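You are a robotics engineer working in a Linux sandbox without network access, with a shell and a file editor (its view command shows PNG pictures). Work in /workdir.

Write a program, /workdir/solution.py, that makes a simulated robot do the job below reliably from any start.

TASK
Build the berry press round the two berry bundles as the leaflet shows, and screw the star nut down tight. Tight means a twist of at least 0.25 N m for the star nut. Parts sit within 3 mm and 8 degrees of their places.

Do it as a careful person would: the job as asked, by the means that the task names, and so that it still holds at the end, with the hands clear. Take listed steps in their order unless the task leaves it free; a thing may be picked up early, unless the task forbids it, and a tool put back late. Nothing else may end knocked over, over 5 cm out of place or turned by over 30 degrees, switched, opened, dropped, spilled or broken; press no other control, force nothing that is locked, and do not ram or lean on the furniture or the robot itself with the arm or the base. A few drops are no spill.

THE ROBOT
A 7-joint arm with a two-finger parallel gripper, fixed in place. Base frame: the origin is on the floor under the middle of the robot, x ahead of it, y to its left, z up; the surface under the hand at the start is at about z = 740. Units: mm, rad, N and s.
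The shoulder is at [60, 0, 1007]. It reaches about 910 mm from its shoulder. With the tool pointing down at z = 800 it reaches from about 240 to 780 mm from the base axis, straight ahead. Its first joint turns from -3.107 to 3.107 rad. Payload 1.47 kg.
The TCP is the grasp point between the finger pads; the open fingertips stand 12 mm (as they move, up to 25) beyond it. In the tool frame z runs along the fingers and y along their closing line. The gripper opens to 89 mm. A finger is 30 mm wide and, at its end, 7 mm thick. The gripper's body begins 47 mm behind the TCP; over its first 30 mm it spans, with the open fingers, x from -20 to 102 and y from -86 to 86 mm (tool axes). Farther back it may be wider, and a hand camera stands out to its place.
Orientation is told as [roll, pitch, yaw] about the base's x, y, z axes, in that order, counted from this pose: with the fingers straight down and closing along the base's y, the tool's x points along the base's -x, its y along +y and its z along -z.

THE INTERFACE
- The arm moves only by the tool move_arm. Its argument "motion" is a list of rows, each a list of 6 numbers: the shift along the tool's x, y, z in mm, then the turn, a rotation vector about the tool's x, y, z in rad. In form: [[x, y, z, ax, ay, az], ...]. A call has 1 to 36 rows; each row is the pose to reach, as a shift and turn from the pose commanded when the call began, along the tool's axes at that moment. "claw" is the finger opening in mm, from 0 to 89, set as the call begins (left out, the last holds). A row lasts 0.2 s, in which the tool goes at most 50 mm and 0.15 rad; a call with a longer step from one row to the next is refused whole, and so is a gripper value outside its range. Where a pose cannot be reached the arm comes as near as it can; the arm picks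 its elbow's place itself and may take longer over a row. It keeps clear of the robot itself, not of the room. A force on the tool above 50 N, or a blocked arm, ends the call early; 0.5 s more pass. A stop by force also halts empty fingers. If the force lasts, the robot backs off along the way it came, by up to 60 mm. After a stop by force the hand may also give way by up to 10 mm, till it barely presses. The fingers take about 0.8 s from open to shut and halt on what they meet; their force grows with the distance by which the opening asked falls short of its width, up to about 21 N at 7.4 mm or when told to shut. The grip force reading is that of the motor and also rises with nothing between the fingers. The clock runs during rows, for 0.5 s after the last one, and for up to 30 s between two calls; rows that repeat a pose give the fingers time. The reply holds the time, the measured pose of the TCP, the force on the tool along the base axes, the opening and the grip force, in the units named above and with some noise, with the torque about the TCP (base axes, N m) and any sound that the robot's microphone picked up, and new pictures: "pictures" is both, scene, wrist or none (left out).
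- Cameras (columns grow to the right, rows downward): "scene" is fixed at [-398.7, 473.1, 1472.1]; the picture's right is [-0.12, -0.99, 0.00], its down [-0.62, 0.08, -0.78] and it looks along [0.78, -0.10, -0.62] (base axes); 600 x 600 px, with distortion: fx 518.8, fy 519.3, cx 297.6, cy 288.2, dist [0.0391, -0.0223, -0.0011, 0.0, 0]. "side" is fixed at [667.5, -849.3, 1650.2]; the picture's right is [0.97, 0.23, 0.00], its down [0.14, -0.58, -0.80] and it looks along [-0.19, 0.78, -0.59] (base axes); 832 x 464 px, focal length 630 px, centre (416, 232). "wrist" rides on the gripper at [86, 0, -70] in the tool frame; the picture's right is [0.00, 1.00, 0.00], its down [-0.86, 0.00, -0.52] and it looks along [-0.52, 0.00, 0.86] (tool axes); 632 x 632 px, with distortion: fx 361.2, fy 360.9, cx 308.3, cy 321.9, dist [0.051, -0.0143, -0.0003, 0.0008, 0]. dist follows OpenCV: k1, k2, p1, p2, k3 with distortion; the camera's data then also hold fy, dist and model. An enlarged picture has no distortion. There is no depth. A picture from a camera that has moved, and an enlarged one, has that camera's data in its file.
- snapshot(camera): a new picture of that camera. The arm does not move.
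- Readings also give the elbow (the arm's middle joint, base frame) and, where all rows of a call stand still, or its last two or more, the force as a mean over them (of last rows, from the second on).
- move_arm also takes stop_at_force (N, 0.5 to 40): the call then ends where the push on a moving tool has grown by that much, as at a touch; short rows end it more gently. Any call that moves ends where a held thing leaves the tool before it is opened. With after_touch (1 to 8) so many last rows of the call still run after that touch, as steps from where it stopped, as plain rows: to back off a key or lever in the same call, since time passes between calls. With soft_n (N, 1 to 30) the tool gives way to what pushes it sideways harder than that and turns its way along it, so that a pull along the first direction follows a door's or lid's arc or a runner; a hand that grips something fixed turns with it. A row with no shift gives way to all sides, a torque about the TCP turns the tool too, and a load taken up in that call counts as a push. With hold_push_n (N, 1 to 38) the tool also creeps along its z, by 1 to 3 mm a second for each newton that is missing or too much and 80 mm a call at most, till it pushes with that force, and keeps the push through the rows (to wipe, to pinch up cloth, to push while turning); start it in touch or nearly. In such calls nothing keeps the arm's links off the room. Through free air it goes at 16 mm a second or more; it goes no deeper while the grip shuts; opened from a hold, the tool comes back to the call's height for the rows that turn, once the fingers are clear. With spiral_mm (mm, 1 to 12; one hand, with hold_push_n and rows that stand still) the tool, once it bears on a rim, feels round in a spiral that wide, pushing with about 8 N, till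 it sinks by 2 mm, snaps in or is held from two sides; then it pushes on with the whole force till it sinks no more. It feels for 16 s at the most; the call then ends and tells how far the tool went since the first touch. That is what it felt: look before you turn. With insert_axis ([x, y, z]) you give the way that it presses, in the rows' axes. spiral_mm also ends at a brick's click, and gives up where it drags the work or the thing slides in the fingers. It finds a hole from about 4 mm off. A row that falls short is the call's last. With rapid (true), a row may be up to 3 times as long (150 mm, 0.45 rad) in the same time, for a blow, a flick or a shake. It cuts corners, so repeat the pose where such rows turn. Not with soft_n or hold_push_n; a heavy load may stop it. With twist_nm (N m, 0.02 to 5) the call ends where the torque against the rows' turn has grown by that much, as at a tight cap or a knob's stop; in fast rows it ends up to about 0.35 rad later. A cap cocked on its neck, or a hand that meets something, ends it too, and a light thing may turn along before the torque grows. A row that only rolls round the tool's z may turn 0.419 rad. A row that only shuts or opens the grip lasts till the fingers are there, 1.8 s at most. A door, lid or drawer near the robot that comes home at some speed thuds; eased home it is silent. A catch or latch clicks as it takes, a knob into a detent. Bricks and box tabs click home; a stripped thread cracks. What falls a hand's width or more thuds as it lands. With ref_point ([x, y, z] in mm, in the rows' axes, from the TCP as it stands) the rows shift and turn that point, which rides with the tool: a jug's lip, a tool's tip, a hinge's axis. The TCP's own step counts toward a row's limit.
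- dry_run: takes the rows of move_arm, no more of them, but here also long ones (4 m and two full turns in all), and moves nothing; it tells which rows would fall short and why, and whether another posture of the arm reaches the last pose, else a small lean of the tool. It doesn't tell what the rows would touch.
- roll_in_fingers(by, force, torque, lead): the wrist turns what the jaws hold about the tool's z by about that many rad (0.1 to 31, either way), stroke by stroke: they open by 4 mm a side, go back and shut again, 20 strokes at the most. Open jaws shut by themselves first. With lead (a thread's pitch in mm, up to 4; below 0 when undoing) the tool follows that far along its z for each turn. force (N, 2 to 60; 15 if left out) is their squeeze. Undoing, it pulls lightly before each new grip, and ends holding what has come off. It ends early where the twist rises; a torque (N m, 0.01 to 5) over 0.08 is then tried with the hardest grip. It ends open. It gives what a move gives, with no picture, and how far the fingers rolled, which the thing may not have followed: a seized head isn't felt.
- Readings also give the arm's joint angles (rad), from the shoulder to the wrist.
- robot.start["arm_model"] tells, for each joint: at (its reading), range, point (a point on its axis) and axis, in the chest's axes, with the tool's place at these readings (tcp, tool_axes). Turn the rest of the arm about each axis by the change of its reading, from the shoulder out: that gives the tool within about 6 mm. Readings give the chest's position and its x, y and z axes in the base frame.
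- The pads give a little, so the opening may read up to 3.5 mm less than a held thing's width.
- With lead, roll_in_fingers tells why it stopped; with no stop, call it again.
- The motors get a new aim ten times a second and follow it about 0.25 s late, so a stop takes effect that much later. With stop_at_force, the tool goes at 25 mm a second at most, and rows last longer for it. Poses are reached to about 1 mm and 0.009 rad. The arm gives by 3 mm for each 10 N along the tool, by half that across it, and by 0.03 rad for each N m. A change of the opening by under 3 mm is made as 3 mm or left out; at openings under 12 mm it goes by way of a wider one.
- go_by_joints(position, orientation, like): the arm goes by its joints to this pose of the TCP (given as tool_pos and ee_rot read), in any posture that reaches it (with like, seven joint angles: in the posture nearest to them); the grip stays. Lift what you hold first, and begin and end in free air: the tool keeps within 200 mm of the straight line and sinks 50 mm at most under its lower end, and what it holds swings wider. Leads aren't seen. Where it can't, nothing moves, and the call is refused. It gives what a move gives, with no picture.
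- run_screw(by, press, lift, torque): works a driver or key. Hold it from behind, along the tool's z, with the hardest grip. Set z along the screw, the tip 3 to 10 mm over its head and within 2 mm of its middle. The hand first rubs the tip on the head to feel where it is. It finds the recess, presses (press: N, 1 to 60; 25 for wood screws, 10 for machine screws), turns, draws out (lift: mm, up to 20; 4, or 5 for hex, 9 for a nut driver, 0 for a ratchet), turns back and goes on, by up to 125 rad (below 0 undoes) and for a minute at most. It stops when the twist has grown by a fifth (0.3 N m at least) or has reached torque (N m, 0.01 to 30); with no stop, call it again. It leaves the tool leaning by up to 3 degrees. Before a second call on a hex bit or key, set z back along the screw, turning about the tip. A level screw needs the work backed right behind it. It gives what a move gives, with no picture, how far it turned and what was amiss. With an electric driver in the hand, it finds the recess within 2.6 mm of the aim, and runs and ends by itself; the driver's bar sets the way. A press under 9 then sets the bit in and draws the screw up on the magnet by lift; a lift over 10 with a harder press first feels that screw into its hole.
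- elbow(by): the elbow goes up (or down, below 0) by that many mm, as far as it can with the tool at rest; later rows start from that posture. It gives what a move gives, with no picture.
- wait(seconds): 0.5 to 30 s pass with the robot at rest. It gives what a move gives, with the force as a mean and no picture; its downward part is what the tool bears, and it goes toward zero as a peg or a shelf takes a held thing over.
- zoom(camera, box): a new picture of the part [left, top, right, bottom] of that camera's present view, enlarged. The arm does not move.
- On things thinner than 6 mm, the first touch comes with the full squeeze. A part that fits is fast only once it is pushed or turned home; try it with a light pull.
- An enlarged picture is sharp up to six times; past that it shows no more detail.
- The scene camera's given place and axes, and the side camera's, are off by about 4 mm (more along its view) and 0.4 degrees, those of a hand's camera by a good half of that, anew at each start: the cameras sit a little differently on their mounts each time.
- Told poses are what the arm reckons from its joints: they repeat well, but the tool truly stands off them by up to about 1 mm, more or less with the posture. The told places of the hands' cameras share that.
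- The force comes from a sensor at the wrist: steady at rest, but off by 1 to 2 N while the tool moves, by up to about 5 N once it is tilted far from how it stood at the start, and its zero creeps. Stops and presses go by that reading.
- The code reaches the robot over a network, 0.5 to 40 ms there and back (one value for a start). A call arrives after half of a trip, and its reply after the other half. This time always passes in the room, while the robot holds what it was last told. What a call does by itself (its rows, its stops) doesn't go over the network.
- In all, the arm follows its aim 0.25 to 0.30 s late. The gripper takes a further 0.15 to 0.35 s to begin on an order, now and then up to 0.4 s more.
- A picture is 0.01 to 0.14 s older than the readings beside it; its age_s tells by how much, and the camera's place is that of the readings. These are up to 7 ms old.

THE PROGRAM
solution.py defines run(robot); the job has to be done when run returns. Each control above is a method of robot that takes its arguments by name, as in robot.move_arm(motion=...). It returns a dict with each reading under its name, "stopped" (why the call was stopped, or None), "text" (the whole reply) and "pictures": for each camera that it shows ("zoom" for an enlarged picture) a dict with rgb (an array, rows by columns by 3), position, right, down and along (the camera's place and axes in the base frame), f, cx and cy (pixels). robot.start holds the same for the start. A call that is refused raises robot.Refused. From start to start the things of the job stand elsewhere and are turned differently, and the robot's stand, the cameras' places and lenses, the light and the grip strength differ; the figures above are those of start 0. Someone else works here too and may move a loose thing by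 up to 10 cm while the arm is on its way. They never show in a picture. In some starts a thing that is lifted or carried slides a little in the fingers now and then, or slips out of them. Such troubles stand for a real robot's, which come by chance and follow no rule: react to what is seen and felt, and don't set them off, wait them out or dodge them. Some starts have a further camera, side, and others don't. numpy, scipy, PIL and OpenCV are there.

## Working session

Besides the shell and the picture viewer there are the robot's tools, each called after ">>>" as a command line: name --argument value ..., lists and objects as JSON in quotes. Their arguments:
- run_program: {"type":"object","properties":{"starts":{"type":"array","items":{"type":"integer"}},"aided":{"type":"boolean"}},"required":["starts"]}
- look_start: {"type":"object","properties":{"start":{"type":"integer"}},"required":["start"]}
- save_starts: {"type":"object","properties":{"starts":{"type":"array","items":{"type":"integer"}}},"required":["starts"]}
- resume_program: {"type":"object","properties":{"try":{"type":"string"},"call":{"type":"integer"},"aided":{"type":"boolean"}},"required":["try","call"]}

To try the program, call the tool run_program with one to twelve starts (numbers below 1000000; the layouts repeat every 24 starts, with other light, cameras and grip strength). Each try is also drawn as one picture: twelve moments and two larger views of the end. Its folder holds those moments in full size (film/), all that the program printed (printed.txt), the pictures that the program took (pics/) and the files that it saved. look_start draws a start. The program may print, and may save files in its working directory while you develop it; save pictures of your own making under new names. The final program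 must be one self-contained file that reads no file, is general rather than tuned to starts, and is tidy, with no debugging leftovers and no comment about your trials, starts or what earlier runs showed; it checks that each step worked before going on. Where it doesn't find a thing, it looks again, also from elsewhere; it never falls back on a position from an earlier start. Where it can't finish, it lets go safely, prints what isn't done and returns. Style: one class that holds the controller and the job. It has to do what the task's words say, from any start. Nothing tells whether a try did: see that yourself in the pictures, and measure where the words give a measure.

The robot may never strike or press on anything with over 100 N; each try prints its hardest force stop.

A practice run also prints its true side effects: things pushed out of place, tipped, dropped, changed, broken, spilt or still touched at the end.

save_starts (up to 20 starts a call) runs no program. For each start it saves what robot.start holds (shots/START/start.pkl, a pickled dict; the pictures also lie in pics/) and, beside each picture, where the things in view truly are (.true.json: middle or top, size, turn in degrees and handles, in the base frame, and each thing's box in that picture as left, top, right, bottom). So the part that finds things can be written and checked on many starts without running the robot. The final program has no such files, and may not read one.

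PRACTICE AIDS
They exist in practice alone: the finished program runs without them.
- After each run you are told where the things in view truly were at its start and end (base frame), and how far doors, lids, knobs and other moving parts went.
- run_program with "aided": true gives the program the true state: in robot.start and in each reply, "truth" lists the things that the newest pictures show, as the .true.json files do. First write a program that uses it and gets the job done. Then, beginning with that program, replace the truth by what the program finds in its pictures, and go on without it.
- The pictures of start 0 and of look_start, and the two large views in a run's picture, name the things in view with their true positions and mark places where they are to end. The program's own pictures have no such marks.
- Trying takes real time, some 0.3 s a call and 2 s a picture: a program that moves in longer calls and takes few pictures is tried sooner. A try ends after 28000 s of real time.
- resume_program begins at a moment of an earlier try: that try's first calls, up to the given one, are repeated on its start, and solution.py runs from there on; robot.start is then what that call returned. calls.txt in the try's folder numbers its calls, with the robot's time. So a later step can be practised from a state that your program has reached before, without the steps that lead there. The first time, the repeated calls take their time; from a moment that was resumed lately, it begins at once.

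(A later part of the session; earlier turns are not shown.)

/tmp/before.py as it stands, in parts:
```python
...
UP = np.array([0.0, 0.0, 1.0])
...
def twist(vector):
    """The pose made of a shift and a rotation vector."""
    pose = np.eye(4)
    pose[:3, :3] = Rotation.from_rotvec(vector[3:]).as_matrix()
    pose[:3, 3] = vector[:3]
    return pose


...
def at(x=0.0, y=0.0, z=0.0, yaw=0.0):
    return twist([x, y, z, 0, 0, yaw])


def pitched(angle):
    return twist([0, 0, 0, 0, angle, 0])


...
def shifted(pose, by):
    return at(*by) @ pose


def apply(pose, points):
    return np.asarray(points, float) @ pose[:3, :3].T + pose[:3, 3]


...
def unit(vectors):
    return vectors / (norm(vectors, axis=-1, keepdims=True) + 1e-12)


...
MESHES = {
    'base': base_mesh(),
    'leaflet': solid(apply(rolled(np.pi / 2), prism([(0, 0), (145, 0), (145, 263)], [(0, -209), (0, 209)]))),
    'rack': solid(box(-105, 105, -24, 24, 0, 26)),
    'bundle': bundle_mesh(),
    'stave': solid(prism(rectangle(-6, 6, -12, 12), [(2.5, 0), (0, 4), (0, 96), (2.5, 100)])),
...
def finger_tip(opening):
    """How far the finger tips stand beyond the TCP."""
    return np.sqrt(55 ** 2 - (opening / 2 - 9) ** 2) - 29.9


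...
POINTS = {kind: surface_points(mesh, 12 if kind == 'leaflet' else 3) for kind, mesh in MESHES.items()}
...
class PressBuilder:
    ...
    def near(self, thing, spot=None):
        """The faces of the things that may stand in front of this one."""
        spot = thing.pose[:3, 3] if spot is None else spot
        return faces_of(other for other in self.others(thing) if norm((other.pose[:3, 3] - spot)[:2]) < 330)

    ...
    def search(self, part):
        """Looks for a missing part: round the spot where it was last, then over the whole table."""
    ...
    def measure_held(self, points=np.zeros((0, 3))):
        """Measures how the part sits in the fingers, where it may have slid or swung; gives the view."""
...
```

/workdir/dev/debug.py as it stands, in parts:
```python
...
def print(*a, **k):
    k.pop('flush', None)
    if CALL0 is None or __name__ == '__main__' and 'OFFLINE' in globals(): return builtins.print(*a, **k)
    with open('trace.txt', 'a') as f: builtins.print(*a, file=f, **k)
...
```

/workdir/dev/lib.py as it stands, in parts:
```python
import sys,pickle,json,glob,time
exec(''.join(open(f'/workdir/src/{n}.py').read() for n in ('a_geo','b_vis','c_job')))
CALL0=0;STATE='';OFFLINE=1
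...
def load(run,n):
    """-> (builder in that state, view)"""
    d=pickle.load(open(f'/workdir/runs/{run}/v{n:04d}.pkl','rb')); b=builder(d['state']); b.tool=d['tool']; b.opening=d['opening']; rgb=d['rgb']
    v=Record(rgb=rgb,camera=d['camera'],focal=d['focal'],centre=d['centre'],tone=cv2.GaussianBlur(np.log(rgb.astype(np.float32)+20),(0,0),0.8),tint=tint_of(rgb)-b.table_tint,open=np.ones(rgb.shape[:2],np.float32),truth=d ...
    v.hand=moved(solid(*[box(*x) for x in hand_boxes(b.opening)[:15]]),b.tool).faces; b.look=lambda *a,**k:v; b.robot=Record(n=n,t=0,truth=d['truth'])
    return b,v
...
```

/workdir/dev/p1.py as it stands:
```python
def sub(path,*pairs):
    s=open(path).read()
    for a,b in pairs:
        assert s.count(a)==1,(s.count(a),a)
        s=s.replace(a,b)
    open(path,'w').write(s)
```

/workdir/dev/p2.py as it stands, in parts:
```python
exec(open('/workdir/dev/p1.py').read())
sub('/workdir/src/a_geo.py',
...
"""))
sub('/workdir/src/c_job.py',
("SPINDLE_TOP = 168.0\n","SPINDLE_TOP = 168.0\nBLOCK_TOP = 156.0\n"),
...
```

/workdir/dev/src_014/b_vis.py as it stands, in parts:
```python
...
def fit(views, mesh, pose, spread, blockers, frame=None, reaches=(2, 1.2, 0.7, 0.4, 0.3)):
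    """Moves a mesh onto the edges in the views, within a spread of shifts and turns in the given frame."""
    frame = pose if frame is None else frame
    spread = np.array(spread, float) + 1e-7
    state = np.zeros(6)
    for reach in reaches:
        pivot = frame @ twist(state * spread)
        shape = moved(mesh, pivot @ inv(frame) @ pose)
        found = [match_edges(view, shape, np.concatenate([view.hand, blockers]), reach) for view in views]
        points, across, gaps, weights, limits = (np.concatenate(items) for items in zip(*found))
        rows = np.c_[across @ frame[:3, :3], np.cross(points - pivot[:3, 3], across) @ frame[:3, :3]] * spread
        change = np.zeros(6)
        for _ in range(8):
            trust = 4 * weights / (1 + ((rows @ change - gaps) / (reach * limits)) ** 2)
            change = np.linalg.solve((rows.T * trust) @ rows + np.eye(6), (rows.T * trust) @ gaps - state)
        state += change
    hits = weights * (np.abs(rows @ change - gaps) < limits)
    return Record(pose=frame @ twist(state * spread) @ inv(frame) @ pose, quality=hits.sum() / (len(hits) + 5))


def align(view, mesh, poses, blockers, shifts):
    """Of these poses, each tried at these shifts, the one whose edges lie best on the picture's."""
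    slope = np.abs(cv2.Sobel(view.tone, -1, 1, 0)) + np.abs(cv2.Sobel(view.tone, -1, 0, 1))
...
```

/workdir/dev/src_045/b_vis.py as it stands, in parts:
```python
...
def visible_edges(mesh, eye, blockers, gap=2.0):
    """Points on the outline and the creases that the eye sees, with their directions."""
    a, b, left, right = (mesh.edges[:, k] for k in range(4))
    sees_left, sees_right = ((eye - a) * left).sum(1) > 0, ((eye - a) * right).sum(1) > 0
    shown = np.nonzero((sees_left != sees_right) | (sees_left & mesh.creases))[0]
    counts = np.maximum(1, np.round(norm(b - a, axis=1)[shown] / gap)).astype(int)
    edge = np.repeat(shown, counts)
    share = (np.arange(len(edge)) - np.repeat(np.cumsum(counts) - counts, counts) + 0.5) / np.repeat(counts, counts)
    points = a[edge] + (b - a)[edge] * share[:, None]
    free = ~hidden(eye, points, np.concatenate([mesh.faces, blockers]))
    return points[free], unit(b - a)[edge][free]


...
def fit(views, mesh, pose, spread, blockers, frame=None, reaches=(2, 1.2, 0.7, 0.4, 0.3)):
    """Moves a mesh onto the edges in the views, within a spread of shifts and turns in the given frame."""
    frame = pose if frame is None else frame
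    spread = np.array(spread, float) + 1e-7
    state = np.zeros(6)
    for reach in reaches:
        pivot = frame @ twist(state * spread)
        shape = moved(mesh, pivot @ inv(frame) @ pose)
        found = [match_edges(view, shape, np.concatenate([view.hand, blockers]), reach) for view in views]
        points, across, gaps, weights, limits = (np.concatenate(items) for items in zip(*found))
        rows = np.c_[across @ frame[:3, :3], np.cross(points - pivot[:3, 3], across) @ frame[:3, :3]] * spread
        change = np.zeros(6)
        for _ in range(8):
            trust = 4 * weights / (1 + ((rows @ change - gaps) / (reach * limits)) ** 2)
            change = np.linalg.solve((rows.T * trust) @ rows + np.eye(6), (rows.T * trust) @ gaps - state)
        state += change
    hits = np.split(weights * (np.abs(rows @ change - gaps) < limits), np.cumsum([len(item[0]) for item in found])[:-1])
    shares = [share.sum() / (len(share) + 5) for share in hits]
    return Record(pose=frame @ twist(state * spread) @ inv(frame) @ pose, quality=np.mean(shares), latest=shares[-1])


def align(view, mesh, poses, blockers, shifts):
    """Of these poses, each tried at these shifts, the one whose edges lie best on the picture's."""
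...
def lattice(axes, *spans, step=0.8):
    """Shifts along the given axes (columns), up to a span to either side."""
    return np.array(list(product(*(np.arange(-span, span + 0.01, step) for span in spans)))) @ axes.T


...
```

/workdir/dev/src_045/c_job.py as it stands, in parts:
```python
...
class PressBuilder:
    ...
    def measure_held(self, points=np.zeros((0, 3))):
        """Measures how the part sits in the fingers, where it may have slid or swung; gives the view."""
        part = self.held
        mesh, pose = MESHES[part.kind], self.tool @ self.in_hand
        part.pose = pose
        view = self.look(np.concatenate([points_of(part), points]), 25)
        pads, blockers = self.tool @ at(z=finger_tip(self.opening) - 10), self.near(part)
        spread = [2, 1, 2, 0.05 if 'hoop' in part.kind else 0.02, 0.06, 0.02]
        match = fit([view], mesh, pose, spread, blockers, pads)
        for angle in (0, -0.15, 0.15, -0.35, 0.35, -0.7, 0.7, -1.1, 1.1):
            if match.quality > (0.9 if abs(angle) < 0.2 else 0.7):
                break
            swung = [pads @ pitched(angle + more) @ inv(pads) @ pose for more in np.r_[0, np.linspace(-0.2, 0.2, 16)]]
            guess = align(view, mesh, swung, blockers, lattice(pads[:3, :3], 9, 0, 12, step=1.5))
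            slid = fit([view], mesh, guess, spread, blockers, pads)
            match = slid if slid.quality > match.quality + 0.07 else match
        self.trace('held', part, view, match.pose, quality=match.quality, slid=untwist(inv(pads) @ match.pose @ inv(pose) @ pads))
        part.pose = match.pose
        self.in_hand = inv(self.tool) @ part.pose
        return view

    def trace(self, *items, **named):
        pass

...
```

View /tmp/ep1.png

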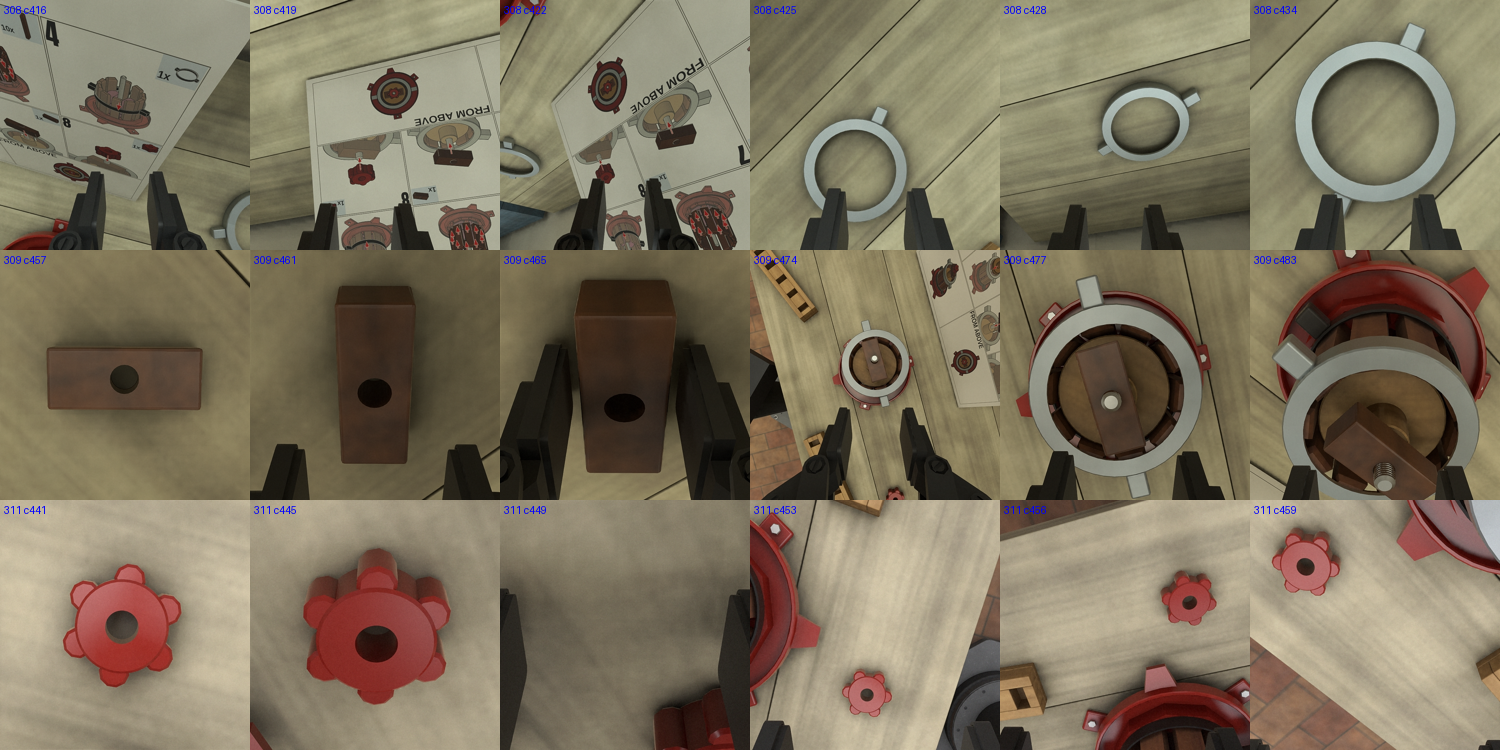

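View /tmp/f300.png

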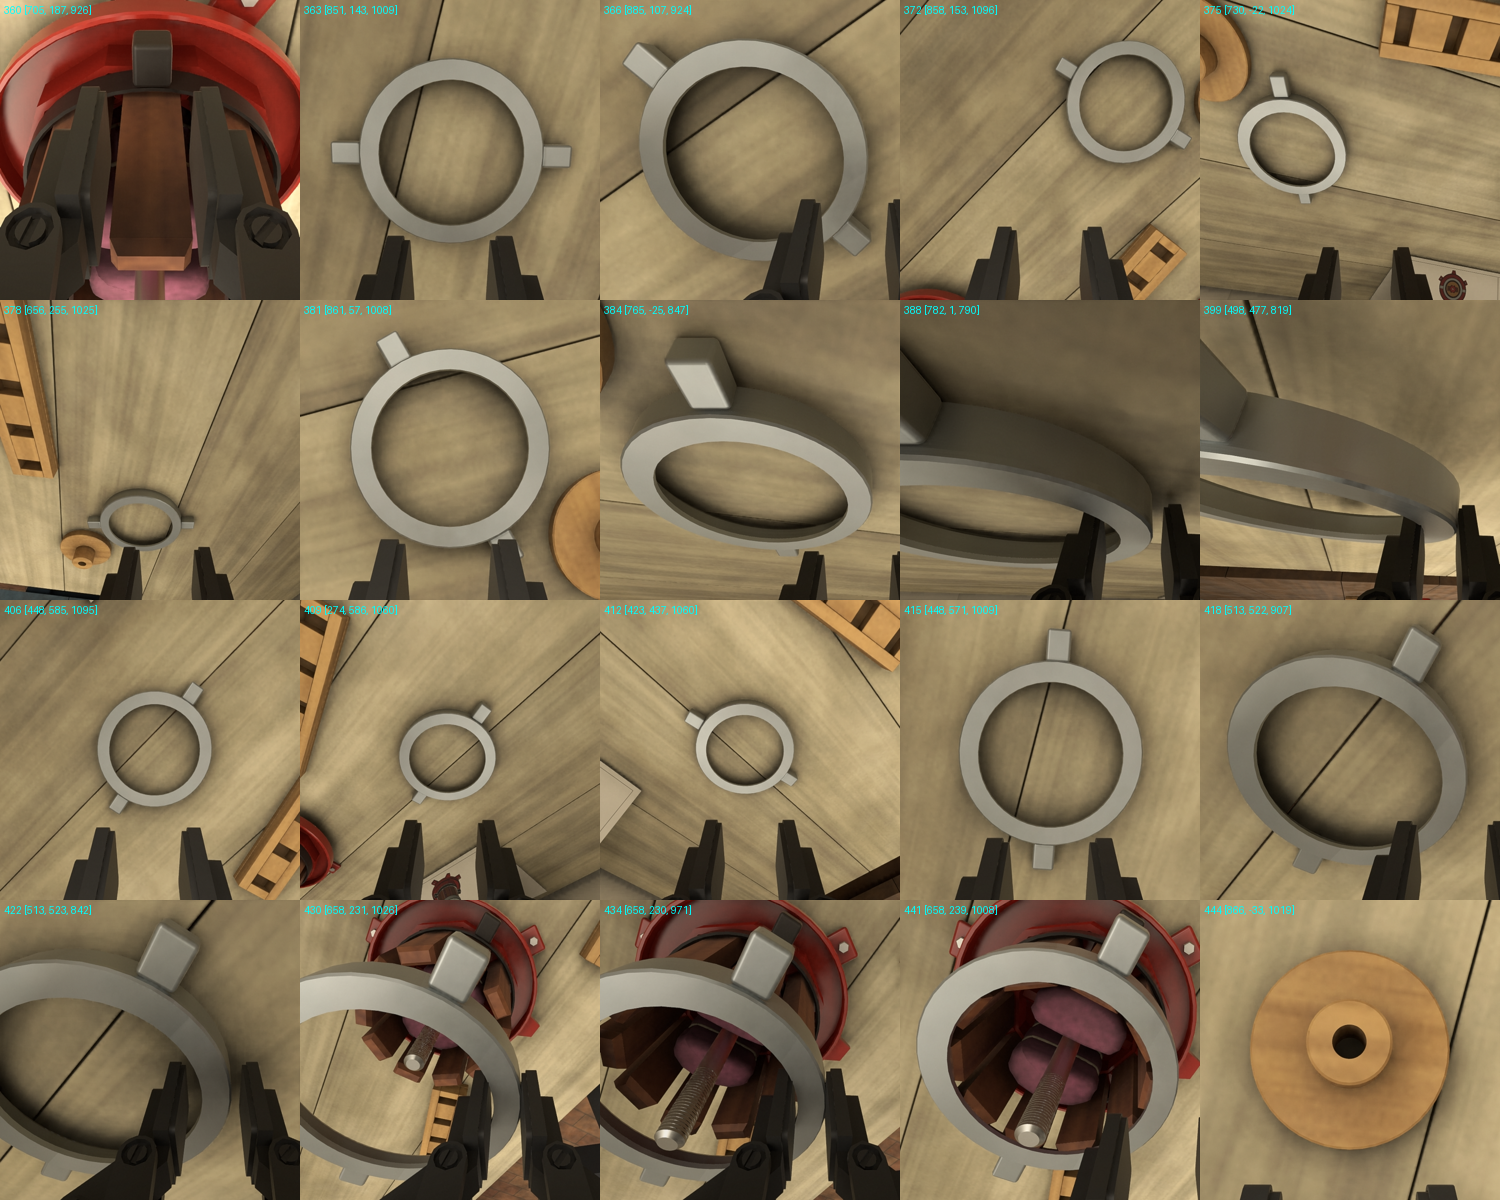

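```bash
cd /workdir && cat > dev/k63.py <<'EOF'
"""Benchmark of measure_held: k63.py PART_OF_2 COUNT"""
exec(open('/workdir/dev/lib.py').read())
import re,os,random,collections
os.chdir('/tmp')
cases=collections.defaultdict(list)
for f in sorted(glob.glob('/workdir/runs/0[234]*_start*/trace.txt')):
    run=f.split('/')[-2]
    if int(run[:3])<27: continue
    for n,kind,q in re.findall(r'#(\d+) t\d+ held (.+?) quality=([\d.]+)',open(f).read()):
        if float(q)>0.8 and os.path.exists(f'/workdir/runs/{run}/v{int(n):04d}.pkl'): cases[kind].append((run,int(n)))
if __name__=='__main__' and len(sys.argv)==1:
    print({k:len(v) for k,v in cases.items()})
    out=[]
    for run,n in cases['stave']:
        d=pickle.load(open(f'/workdir/runs/{run}/v{n:04d}.pkl','rb')); s=pickle.loads(d['state']); pose=d['tool']@s['in_hand']
        top=min([apply(pose,UP*z) for z in (0,100)],key=lambda p:norm(p-d['camera'][:3,3]))
        out.append((round(float(np.degrees(np.arccos(abs(unit(top-d['camera'][:3,3])@pose[:3,2])))),1),run,n))
    print(np.histogram([o[0] for o in out],[0,5,10,15,20,30,45,60,91])[0]); pickle.dump((dict(cases),sorted(out)),open('/tmp/cases.pkl','wb'))
EOF
timeout 550 python dev/k63.py
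```

```text
{'bundle': 87, 'stave': 391, 'black hoop': 32, 'top hoop': 34, 'plate': 27, 'block': 17, 'nut': 18}
[ 23  31  22  43  18   2  38 214]
```

```bash
cd /workdir && cat > dev/k64.py <<'EOF'
"""k64.py SRC_DIR HALF: errors of measure_held after disturbances."""
import sys
text=open('/workdir/dev/lib.py').read().replace('/workdir/src/',sys.argv[1]+'/'); exec(text)
import os,collections
os.chdir('/tmp'); cv2.setNumThreads(1)
cases,axial=pickle.load(open('/tmp/cases.pkl','rb'))
rng=np.random.default_rng(0)
def some(items,n): return [items[k] for k in rng.permutation(len(items))[:n]]
groups={'stave end-on':some([a[1:] for a in axial if a[0]<13],36),'stave':some([a[1:] for a in axial if a[0]>=13],24),'bundle':some(cases['bundle'],20)}
groups|={k:some(cases[k],8) for k in ('black hoop','top hoop','plate','block','nut')}
refs=pickle.load(open('/tmp/refs.pkl','rb')) if os.path.exists('/tmp/refs.pkl') else {}
res=[]; t0=time.process_time()
for name,items in groups.items():
    for run,n in items:
        b,v=load(run,n); got={}
        b.trace=lambda *a,**k:got.update(k)
        if (run,n) not in refs: b.measure_held(); refs[run,n]=b.in_hand
        ref=refs[run,n]; kind=b.held.kind; r=np.random.default_rng(n)
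        pads=at(z=finger_tip(b.opening)-10); up=b.tool[2,:3]*[1,0,1]
        for mode in ('none','small','small','slide','far','swing'):
            e=np.zeros(6) if mode=='none' else r.normal(0,[.7,.4,.7,.004,.012,.004])
            if mode=='slide': e[:3]+=unit(up)*r.uniform(3,12)
            if mode=='far':
                if name not in ('bundle','stave','plate'): continue
                e[:3]+=unit(up)*r.uniform(12,30 if name=='bundle' else 20)
            if mode=='swing': e[4]+=r.choice([-1,1])*r.uniform(.08,.5)
            b.in_hand=pads@twist(e)@inv(pads)@ref; t=time.process_time(); b.measure_held()
            P=POINTS[kind][::5]; err=cKDTree(apply(ref,POINTS[kind])).query(apply(b.in_hand,P))[0].max() if kind=='plate' else norm(apply(b.in_hand,P)-apply(ref,P),axis=1).max()
            res.append((name,mode,run,n,err,got['quality'],time.process_time()-t))
pickle.dump(refs,open('/tmp/refs.pkl','wb')); pickle.dump(res,open(f'/tmp/res_{sys.argv[2]}.pkl','wb'))
for name in groups:
    line=f'{name:13}'
    for mode in ('none','small','slide','far','swing'):
        r=[x for x in res if x[:2]==(name,mode)]
        if r: line+=f' | {mode} bad {sum(x[4]>4 for x in r)}/{len(r)} med {np.median([x[4] for x in r]):.1f} q {np.median([x[5] for x in r]):.2f}/{min(x[5] for x in r):.2f} {np.mean([x[6] for x in r]):.1f}s'
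    print(line)
EOF
rm -f /tmp/refs.pkl; time OMP_NUM_THREADS=1 timeout 570 python dev/k64.py /workdir/dev/src_045 old
```

```text
stave end-on  | none bad 0/36 med 0.2 q 0.92/0.84 0.0s | small bad 1/72 med 0.7 q 0.92/0.84 0.0s | slide bad 15/36 med 2.7 q 0.91/0.71 0.1s | swing bad 32/36 med 15.4 q 0.85/0.66 0.1s
stave         | none bad 0/24 med 0.1 q 0.93/0.84 0.0s | small bad 1/48 med 0.2 q 0.93/0.79 0.0s | slide bad 12/24 med 3.8 q 0.90/0.78 0.1s | far bad 19/24 med 14.3 q 0.88/0.76 0.1s | swing bad 14/24 med 4.5 q 0.88/0.69 0.1s
bundle        | none bad 0/20 med 0.1 q 0.94/0.89 0.0s | small bad 0/40 med 0.1 q 0.93/0.89 0.0s | slide bad 0/20 med 0.2 q 0.93/0.82 0.1s | far bad 15/20 med 24.1 q 0.76/0.69 0.3s | swing bad 7/20 med 0.7 q 0.91/0.70 0.1s
black hoop    | none bad 0/8 med 0.1 q 0.87/0.86 0.3s | small bad 0/16 med 0.4 q 0.86/0.83 0.3s | slide bad 1/8 med 1.1 q 0.87/0.83 0.3s | swing bad 2/8 med 1.8 q 0.87/0.78 0.3s
top hoop      | none bad 0/8 med 0.0 q 0.95/0.94 0.1s | small bad 0/16 med 0.0 q 0.95/0.94 0.1s | slide bad 0/8 med 0.0 q 0.95/0.94 0.2s | swing bad 1/8 med 0.0 q 0.95/0.71 0.5s
plate         | none bad 0/8 med 0.1 q 0.91/0.85 0.2s | small bad 0/16 med 0.2 q 0.92/0.84 0.1s | slide bad 0/8 med 0.3 q 0.92/0.84 0.2s | far bad 1/8 med 0.2 q 0.89/0.69 0.3s | swing bad 0/8 med 0.3 q 0.91/0.85 0.3s
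block         | none bad 0/8 med 0.0 q 0.95/0.90 0.0s | small bad 0/16 med 0.1 q 0.95/0.90 0.0s | slide bad 0/8 med 0.1 q 0.95/0.90 0.1s | swing bad 1/8 med 0.3 q 0.95/0.81 0.1s
nut           | none bad 0/8 med 0.0 q 0.94/0.93 0.0s | small bad 0/16 med 0.1 q 0.94/0.93 0.0s | slide bad 0/8 med 0.2 q 0.93/0.92 0.1s | swing bad 0/8 med 0.2 q 0.94/0.93 0.2s
real	1m21.535s
user	1m20.597s
sys	0m0.369s
```

```bash
cd /workdir && python - <<'EOF'
import re,glob,numpy as np
tot=0
for f in sorted(glob.glob('runs/0*_start*/trace.txt')):
    run=f.split('/')[1]
    if int(run[:3])<10: continue
    for l in open(f):
        m=re.search(r'#(\d+) t\d+ held (.+?) quality=([\d.]+) slid=\[(.+?) \| (.+?)\](?: \| err \[(.+?)\] yaw (\S+) tilt (\S+))?',l)
        if not m: continue
        tot+=1
        s=np.array(m[4].split(),float); r=np.array(m[5].split(),float); e=np.array(m[6].split(),float) if m[6] else np.zeros(3)
        if 'hoop' in m[2] and np.abs(s).max()<3.5 and np.abs(e).max()<4: continue
        if np.abs(s).max()>2.6 or np.abs(r).max()>4 or np.abs(e).max()>3 or float(m[3])<.75: print(run,m[1],m[2],m[3],s,r,e,m[8])
print(tot)
EOF
```

```text
022_start125 431 top hoop 0.52 [-7.5 -0.5 -1.4] [0.4 0.3 0.8] [ 3.33  8.32 12.73] 7/0
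022_start127 193 stave 0.94 [ 1.4 -0.6  2.7] [-0.2 -0.3  0.1] [-0.62 -0.15 -0.24] 2/0
022_start127 490 block 0.65 [ 0.3  0.3 -6.4] [ 0.1  4.5 -0.7] [ 2.85 -2.17  8.96] 89/5
022_start128 357 stave 0.97 [-2.3 -0.2  2. ] [ 0.3 -4.3 -0.3] [ 1.93 -2.79 -0.39] 0/4
022_start128 362 stave 0.97 [ 0.5 -0.1  0.1] [ 0.2 -0.   0.1] [ 1.56 -3.36 -0.26] 5/0
022_start128 366 stave 0.95 [ 0.2  0.2 -1.5] [-0.2  4.4  0. ] [-0.7   0.44  0.4 ] 4/4
022_start128 383 stave 0.96 [-1.1 -0.4  1.3] [-0.1 -5.6  1. ] [ 2.33  3.04 -1.18] 1/6
022_start128 400 stave 0.93 [ 0.7  0.  -1.9] [-0.3  6.3 -0.5] [-1.63  0.46  1.08] 5/6
022_start131 275 stave 0.91 [ 0.6 -0.2  1.2] [-0.1  2.3 -0. ] [1.22 1.35 4.16] 2/2
022_start131 279 stave 0.89 [-0.1  0.1  0.6] [-0.1 -0.2  0. ] [1.75 0.8  3.3 ] 4/0
022_start131 288 stave 0.86 [ 0.6 -0.3  0.6] [ 0.1  0.1 -0.2] [1.09 1.29 4.03] 4/0
022_start131 782 nut 0.94 [-0.5 -0.8  6. ] [ 0.  -0.3  0.5] [0. 0. 0.] None
022_start133 38 bundle 0.93 [ 0.3 -0.5  6.1] [ 0.2 -2.7 -0.2] [ 0.47 -1.12 -0.43] 3/3
022_start133 48 bundle 0.91 [1.3 0.  9.3] [ 0.   0.2 -0.1] [ 0.24 -1.19 -0.29] 0/0
022_start133 93 bundle 0.93 [0.8 0.4 5.3] [ 0.1  0.2 -0.2] [ 0.05  0.33 -0.18] 0/0
022_start134 37 bundle 0.92 [ 0.8 -0.4  3.2] [-0.4 -1.9 -0.1] [-0.21 -0.66 -0.35] 2/2
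022_start134 94 bundle 0.68 [-8.3  0.1  7.1] [  0.6 -52.1   0. ] [ -2.08  -1.41 -17.41] 1/52
022_start134 99 bundle 0.89 [ -9.4  -0.2 -11.2] [ 0.1 -9.7 -0.2] [-4.81  1.75 -5.16] 53/10
022_start134 240 stave 0.95 [1.8 0.4 2.9] [ 0.8  0.2 -0.1] [0.52 0.09 0.03] 1/1
022_start134 480 top hoop 0.61 [1.8 0.1 2.4] [ 1.   1.1 -0.8] [-2.17  0.16  5.77] 4/1
022_start135 484 top hoop 0.69 [ 3.2  0.7 -4.4] [ 0.4 -0.9  2.3] [-0.66 -3.09  6.26] 5/1
028_start152 224 stave 0.92 [ 9.9  0.1 11.2] [-0.2 -0.4 -0.1] [ 0.21  0.39 -0.44] 1/0
028_start159 466 stave 0.70 [ 8.2 -0.5  9.7] [ 0.9 -8.2 -0.9] [-1.59 -4.53 -6.78] 180/8
028_start159 470 stave 0.84 [-2.5 -0.7 -3.3] [-0.1  3.2  0.3] [-0.47 -1.17 -4.04] 172/3
028_start159 475 stave 0.81 [ 0.2 -0.1 -0.4] [-0.1 -0.6 -0. ] [-0.91 -1.38 -4.  ] 175/1
028_start159 479 stave 0.78 [-0.6  0.3  0.1] [-0.1  0.5 -0. ] [-0.53 -1.68 -3.21] 174/1
028_start159 484 stave 0.81 [-0.  -0.8  0.2] [ 0.  -0.8  0.4] [-1.61 -1.48 -3.41] 176/1
028_start159 488 stave 0.87 [-0.2  0.3 -0.3] [ 0.  -0.1  0.1] [-0.59 -1.07 -3.49] 175/0
028_start159 494 stave 0.84 [0.2 0.2 0.3] [ 0.  -0.1  0.1] [-1.28 -1.63 -3.95] 175/0
028_start159 497 stave 0.81 [-0.4 -0.1 -0.3] [ 0.2  1.1 -0.1] [-1.22 -1.06 -3.89] 175/1
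028_start159 502 stave 0.80 [-0.2 -0.  -0.1] [-0.1 -1.1  0.2] [-1.13 -1.43 -3.28] 176/1
028_start159 506 stave 0.86 [-0.2 -0.2 -0.6] [0.1 0.7 0.2] [-0.88 -1.17 -3.46] 175/1
028_start159 511 stave 0.81 [ 0.3  0.4 -0.1] [-0.1 -0.6  0. ] [-0.76 -1.72 -3.75] 176/1
028_start159 515 stave 0.88 [-0.8 -0.1 -0.4] [0.  0.1 0. ] [-1.52 -1.23 -3.38] 175/0
028_start159 520 stave 0.78 [0.1 0.2 0.3] [-0.1  0.2 -0. ] [-0.54 -1.37 -3.91] 175/0
028_start159 524 stave 0.86 [-0.4 -0.1 -0.1] [0.2 0.5 0. ] [-0.74 -1.03 -3.85] 175/1
028_start159 529 stave 0.80 [ 0.3 -0.1  0.5] [-0.1 -0.4 -0. ] [-1.14 -2.07 -3.36] 175/0
028_start159 533 stave 0.85 [-0.3  0.1 -0.3] [-0.   0.3 -0. ] [-1.19 -1.12 -3.36] 175/0
028_start159 537 stave 0.80 [ 0.4  0.1 -0.2] [-0.1 -0.8  0. ] [-1.05 -1.82 -3.51] 176/1
028_start159 541 stave 0.80 [-0.6 -0.1 -0.4] [ 0.2  1.1 -0.2] [-0.55 -1.1  -3.79] 175/2
028_start160 44 bundle 0.91 [ 1.1 -0.1  4.4] [-0.1  0.  -0. ] [-0.06  0.21 -0.56] 0/0
028_start160 97 bundle 0.95 [ 0.8 -0.6  6.2] [ 0.1 -1.  -0.2] [-0.19  0.47 -1.32] 1/1
028_start160 377 black hoop 0.80 [ 0.1 -0.2  6.2] [-4.5  0.3  1.3] [ 0.58  0.1  -1.27] 6/5
028_start162 397 top hoop 0.98 [1.  0.4 4.3] [ 3.6 -2.8  0.6] [ 0.38  0.36 -0.44] 5/5
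028_start166 65 bundle 0.96 [ 0.  -0.4  2.7] [-0.1 -0.9 -0.2] [0.05 1.57 0.08] 1/1
030_start233 58 bundle 0.90 [ 0.8 -0.6  6.2] [-0.1 -2.2 -0.2] [ 0.52 -0.88 -0.45] 2/2
041_start267 164 stave 0.84 [-0.2 -0.3 -0.5] [-0.5  2.2 -0.5] [-0.08  1.71  5.68] 2/2
041_start267 168 stave 0.79 [-0.7  0.4 -0.1] [-0.6  1.1 -0.2] [0.75 2.18 5.74] 4/1
041_start267 173 stave 0.93 [4.7 0.1 2.6] [ 0.7 -5.8  0.1] [ 0.57  0.16 -0.35] 5/6
041_start267 225 stave 0.92 [ 8.6 -0.4  4.5] [ 0.2 -7.1 -0.2] [-1.14 -0.34  1.7 ] 7/7
1073
```

```bash
cd /workdir && python - <<'EOF'
s=open('dev/k64.py').read()
s=s.replace("""            if mode=='slide': e[:3]+=unit(up)*r.uniform(3,12)""","""            if mode in ('slide','far'): e[4]+=r.normal(0,.05)
            if mode=='slide': e[:3]+=unit(up)*r.uniform(3,13)""").replace("r.uniform(12,30 if name=='bundle' else 20)","r.uniform(13,30 if name=='bundle' else 20)").replace("r.uniform(.08,.5)","r.uniform(.06,.3 if kind=='stave' else .5)")
s=s.replace("for name,items in groups.items():\n","groups={k:v for k,v in groups.items() if len(sys.argv)<4 or k.split()[0] in sys.argv[3]}\nfor name,items in groups.items():\n")
s=s.replace("if name not in ('bundle','stave','plate')","if kind not in ('bundle','stave','plate')")
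s=s.replace("""f' | {mode} bad {sum(x[4]>4 for x in r)}/{len(r)} med {np.median([x[4] for x in r]):.1f} q {np.median([x[5] for x in r]):.2f}/{min(x[5] for x in r):.2f} {np.mean([x[6] for x in r]):.1f}s'""","""f' | {mode} {sum(x[4]>4 for x in r)}({sum(x[4]>12 for x in r)})/{len(r)} m{np.median([x[4] for x in r]):.1f} q{min(x[5] for x in r):.2f} {np.mean([x[6] for x in r]):.1f}s'""")
open('dev/k64.py','w').write(s)
EOF
mkdir -p /tmp/v1 && cp src/*.py /tmp/v1/ && python - <<'EOF'
exec(open('/workdir/dev/p1.py').read())
sub('/tmp/v1/b_vis.py',
("counts = np.maximum(1, np.round(norm(b - a, axis=1)[shown] / gap)).astype(int)","counts = np.maximum(1, np.round(norm(np.cross(b - a, unit(a - eye)), axis=1)[shown] / gap)).astype(int)"),
("""    hits = np.split(weights * (np.abs(rows @ change - gaps) < limits), np.cumsum([len(item[0]) for item in found])[:-1])
    shares = [share.sum() / (len(share) + 5) for share in hits]
    return Record(pose=frame @ twist(state * spread) @ inv(frame) @ pose, quality=np.mean(shares), latest=shares[-1])
""","""    hits = weights * (np.abs(rows @ change - gaps) < limits)
    shares = [own.sum() / (len(own) + 5) for own in np.split(hits, np.cumsum([len(item[0]) for item in found])[:-1])]
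    leverage = (rows @ inv(rows.T @ rows + np.eye(6)) * rows).sum(1)
    return Record(pose=frame @ twist(state * spread) @ inv(frame) @ pose, quality=np.mean(shares), latest=shares[-1],
                  firmness=hits @ leverage / (leverage.sum() + 0.1))
"""))
EOF
cat > dev/k65.py <<'EOF'
import sys
exec(open('/workdir/dev/lib.py').read().replace('/workdir/src/',sys.argv[1]+'/'))
refs=pickle.load(open('/tmp/refs.pkl','rb')); cases,axial=pickle.load(open('/tmp/cases.pkl','rb')); ang={a[1:]:a[0] for a in axial}
for (run,n),ref in list(refs.items())[int(sys.argv[2]):int(sys.argv[3]):int(sys.argv[4])]:
    b,v=load(run,n); part=b.held; mesh=MESHES[part.kind]; pose=part.pose=b.tool@ref
    pads,blockers=b.tool@at(z=finger_tip(b.opening)-10),b.near(part); spread=[2,1,2,.05 if 'hoop' in part.kind else .02,.06,.02]
    m=fit([v],mesh,pose,spread,blockers,pads); P=POINTS[part.kind][::5]; wrong=[]
    for dz,a in product((-20,-14,-8,0,8,14),(-.3,-.15,0,.15,.3)):
        s=fit([v],mesh,shifted(pads@pitched(a)@inv(pads)@pose,-UP*dz),spread,blockers,pads)
        e=norm(apply(s.pose,P)-apply(pose,P),axis=1).max()
        if e>4: wrong.append((s.quality,s.firmness,e))
    w=np.array(wrong); k=w[:,1].argmax()
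    print(run[-7:],n,part.kind,ang.get((run,n)),f'true q{m.quality:.2f} f{m.firmness:.2f} | wrong q{w[:,0].max():.2f} f{w[k,1]:.2f} (e{w[k,2]:.0f})')
EOF
(OMP_NUM_THREADS=1 python dev/k64.py /workdir/dev/src_045 old > /tmp/old.txt &) ; OMP_NUM_THREADS=1 python dev/k65.py /tmp/v1 0 80 2; sleep 45; cat /tmp/old.txt
```

```text
tart265 195 stave 4.3 true q0.91 f0.95 | wrong q0.85 f0.85 (e5)
tart162 216 stave 5.2 true q0.93 f0.97 | wrong q0.91 f0.94 (e6)
tart166 328 stave 9.1 true q0.93 f0.98 | wrong q0.92 f0.97 (e5)
tart146 306 stave 12.4 true q0.91 f0.96 | wrong q0.89 f0.95 (e7)
tart158 315 stave 9.0 true q0.88 f0.95 | wrong q0.89 f0.94 (e11)
tart305 184 stave 8.0 true q0.89 f0.94 | wrong q0.88 f0.89 (e12)
tart152 196 stave 3.9 true q0.91 f0.95 | wrong q0.85 f0.86 (e5)
tart159 563 stave 9.1 true q0.91 f0.97 | wrong q0.91 f0.97 (e8)
tart279 242 stave 4.5 true q0.93 f0.97 | wrong q0.91 f0.94 (e5)
tart233 214 stave 0.9 true q0.92 f0.97 | wrong q0.84 f0.82 (e19)
tart159 315 stave 12.6 true q0.88 f0.95 | wrong q0.88 f0.95 (e7)
tart265 198 stave 4.1 true q0.90 f0.93 | wrong q0.84 f0.83 (e5)
tart233 183 stave 0.7 true q0.90 f0.95 | wrong q0.88 f0.89 (e13)
tart150 339 stave 7.2 true q0.93 f0.98 | wrong q0.92 f0.97 (e12)
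tart162 220 stave 5.6 true q0.92 f0.96 | wrong q0.79 f0.76 (e5)
tart267 362 stave 7.1 true q0.87 f0.78 | wrong q0.92 f0.97 (e12)
tart279 245 stave 4.5 true q0.93 f0.97 | wrong q0.93 f0.97 (e5)
tart233 218 stave 0.7 true q0.92 f0.97 | wrong q0.81 f0.85 (e13)
tart279 193 stave 71.3 true q0.91 f0.95 | wrong q0.83 f0.81 (e15)
tart165 231 stave 87.2 true q0.89 f0.85 | wrong q0.86 f0.81 (e18)
tart167 256 stave 20.1 true q0.91 f0.97 | wrong q0.88 f0.92 (e6)
tart159 494 stave 89.1 true q0.84 f0.83 | wrong q0.92 f0.92 (e7)
tart269 200 stave 85.7 true q0.94 f0.97 | wrong q0.82 f0.78 (e20)
tart164 324 stave 18.3 true q0.91 f0.97 | wrong q0.88 f0.93 (e7)
tart160 152 stave 70.0 true q0.89 f0.93 | wrong q0.86 f0.88 (e20)
tart166 196 stave 86.5 true q0.90 f0.94 | wrong q0.82 f0.78 (e14)
tart265 252 stave 87.4 true q0.86 f0.90 | wrong q0.81 f0.74 (e17)
tart267 164 stave 84.5 true q0.91 f0.91 | wrong q0.81 f0.73 (e29)
tart165 282 stave 19.2 true q0.84 f0.91 | wrong q0.87 f0.91 (e7)
tart269 299 stave 87.5 true q0.93 f0.91 | wrong q0.89 f0.86 (e20)
tart269 37 bundle None true q0.96 f0.97 | wrong q0.75 f0.73 (e5)
tart162 38 bundle None true q0.93 f0.94 | wrong q0.74 f0.70 (e5)
tart152 38 bundle None true q0.92 f0.92 | wrong q0.80 f0.77 (e5)
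tart162 63 bundle None true q0.96 f0.98 | wrong q0.87 f0.90 (e8)
tart304 44 bundle None true q0.94 f0.94 | wrong q0.78 f0.76 (e4)
tart233 62 bundle None true q0.91 f0.91 | wrong q0.66 f0.66 (e9)
tart159 86 bundle None true q0.92 f0.93 | wrong q0.70 f0.71 (e8)
tart162 85 bundle None true q0.95 f0.96 | wrong q0.78 f0.75 (e5)
tart233 83 bundle None true q0.95 f0.97 | wrong q0.83 f0.87 (e9)
tart150 63 bundle None true q0.94 f0.95 | wrong q0.82 f0.77 (e6)
```

```bash
cd /workdir && cat /tmp/old.txt; cat > dev/mkv.py <<'EOF'
import sys,shutil,os
exec(open('/workdir/dev/p1.py').read())
def variant(name, body, fore=True):
    d=f'/tmp/{name}'; shutil.rmtree(d,ignore_errors=True); shutil.copytree('/tmp/v1',d)
    s=open(d+'/c_job.py').read(); a=s.index("        match = fit([view], mesh, pose, spread, blockers, pads)\n"); z=s.index("        self.trace('held'")
    open(d+'/c_job.py','w').write(s[:a]+body+s[z:])
    if not fore: sub(d+'/b_vis.py',("norm(np.cross(b - a, unit(a - eye)), axis=1)[shown]","norm(b - a, axis=1)[shown]"))
BODY='''        match = fit([view], mesh, pose, spread, blockers, pads)
        if match.KEY < GOOD:
            sunk = [fit([view], mesh, shifted(pose, -depth * UP), spread, blockers, pads) for depth in range(3, 31, 3)]
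            match = max([match] + sunk, key=lambda other: other.KEY + MARGIN * (other is match))
        for angle in (0, -0.15, 0.15, -0.35, 0.35, -0.7, 0.7, -1.1, 1.1):
            if match.KEY > (0.9 if abs(angle) < 0.2 else 0.7):
                break
            swung = [pads @ pitched(angle + more) @ inv(pads) @ pose for more in np.r_[0, np.linspace(-0.2, 0.2, 16)]]
            guess = align(view, mesh, swung, blockers, lattice(pads[:3, :3], 9, 0, 12, step=1.5))
            slid = fit([view], mesh, guess, spread, blockers, pads)
            match = slid if slid.KEY > match.KEY + 0.07 else match
'''
if __name__=='__main__':
    variant('v2',BODY.replace('KEY','firmness').replace('GOOD','0.93').replace('MARGIN','0.05'))
    variant('v3',BODY.replace('KEY','quality').replace('GOOD','0.92').replace('MARGIN','0.03'))
EOF
python dev/mkv.py; export OMP_NUM_THREADS=1; python dev/k64.py /tmp/v2 v2 stave,bundle > /tmp/v2.txt & python dev/k64.py /tmp/v3 v3 stave,bundle > /tmp/v3.txt; wait; echo v2; cat /tmp/v2.txt; echo v3; cat /tmp/v3.txt
```

```text
stave end-on  | none 0(0)/36 m0.2 q0.84 0.0s | small 1(0)/72 m0.7 q0.84 0.0s | slide 14(2)/36 m3.7 q0.71 0.1s | far 26(13)/36 m8.8 q0.71 0.1s | swing 28(9)/36 m8.4 q0.71 0.1s
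stave         | none 0(0)/24 m0.1 q0.84 0.0s | small 1(0)/48 m0.2 q0.79 0.0s | slide 13(4)/24 m4.6 q0.76 0.1s | far 16(12)/24 m11.7 q0.76 0.1s | swing 14(4)/24 m6.4 q0.72 0.1s
bundle        | none 0(0)/20 m0.1 q0.89 0.0s | small 0(0)/40 m0.1 q0.89 0.0s | slide 2(0)/20 m0.2 q0.73 0.1s | far 13(10)/20 m16.3 q0.65 0.2s | swing 2(2)/20 m0.4 q0.70 0.2s
black hoop    | none 0(0)/8 m0.1 q0.86 0.3s | small 0(0)/16 m0.4 q0.83 0.3s | slide 1(0)/8 m1.2 q0.85 0.3s | swing 1(0)/8 m1.2 q0.84 0.4s
top hoop      | none 0(0)/8 m0.0 q0.94 0.1s | small 0(0)/16 m0.0 q0.94 0.1s | slide 0(0)/8 m0.0 q0.94 0.2s | swing 0(0)/8 m0.0 q0.94 0.4s
plate         | none 0(0)/8 m0.1 q0.85 0.2s | small 0(0)/16 m0.2 q0.84 0.1s | slide 0(0)/8 m0.3 q0.83 0.2s | far 0(0)/8 m0.4 q0.84 0.3s | swing 0(0)/8 m0.1 q0.84 0.2s
block         | none 0(0)/8 m0.0 q0.90 0.0s | small 0(0)/16 m0.1 q0.90 0.0s | slide 0(0)/8 m0.1 q0.90 0.1s | swing 1(1)/8 m0.2 q0.82 0.1s
nut           | none 0(0)/8 m0.0 q0.93 0.0s | small 0(0)/16 m0.1 q0.93 0.0s | slide 0(0)/8 m0.1 q0.93 0.1s | swing 0(0)/8 m0.2 q0.93 0.1s
v2
stave end-on  | none 1(0)/36 m0.3 q0.83 0.0s | small 6(0)/72 m0.9 q0.82 0.0s | slide 10(0)/36 m2.9 q0.83 0.1s | far 12(1)/36 m3.2 q0.73 0.1s | swing 25(6)/36 m5.8 q0.69 0.1s
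stave         | none 0(0)/24 m0.2 q0.84 0.1s | small 0(0)/48 m0.3 q0.81 0.1s | slide 7(1)/24 m0.5 q0.81 0.2s | far 12(4)/24 m4.0 q0.77 0.2s | swing 14(7)/24 m6.5 q0.75 0.2s
bundle        | none 0(0)/20 m0.2 q0.88 0.1s | small 0(0)/40 m0.2 q0.87 0.2s | slide 0(0)/20 m0.2 q0.88 0.2s | far 0(0)/20 m0.2 q0.88 0.2s | swing 2(1)/20 m0.3 q0.75 0.3s
v3
stave end-on  | none 1(0)/36 m0.3 q0.87 0.1s | small 4(0)/72 m0.9 q0.84 0.1s | slide 11(0)/36 m3.1 q0.83 0.1s | far 13(0)/36 m3.2 q0.77 0.1s | swing 26(8)/36 m6.1 q0.69 0.2s
stave         | none 0(0)/24 m0.2 q0.84 0.1s | small 0(0)/48 m0.3 q0.81 0.1s | slide 10(1)/24 m0.6 q0.78 0.2s | far 12(3)/24 m4.0 q0.78 0.2s | swing 13(6)/24 m6.5 q0.73 0.2s
bundle        | none 0(0)/20 m0.2 q0.88 0.1s | small 0(0)/40 m0.2 q0.87 0.1s | slide 0(0)/20 m0.2 q0.88 0.2s | far 0(0)/20 m0.2 q0.88 0.2s | swing 2(1)/20 m0.3 q0.75 0.3s
```

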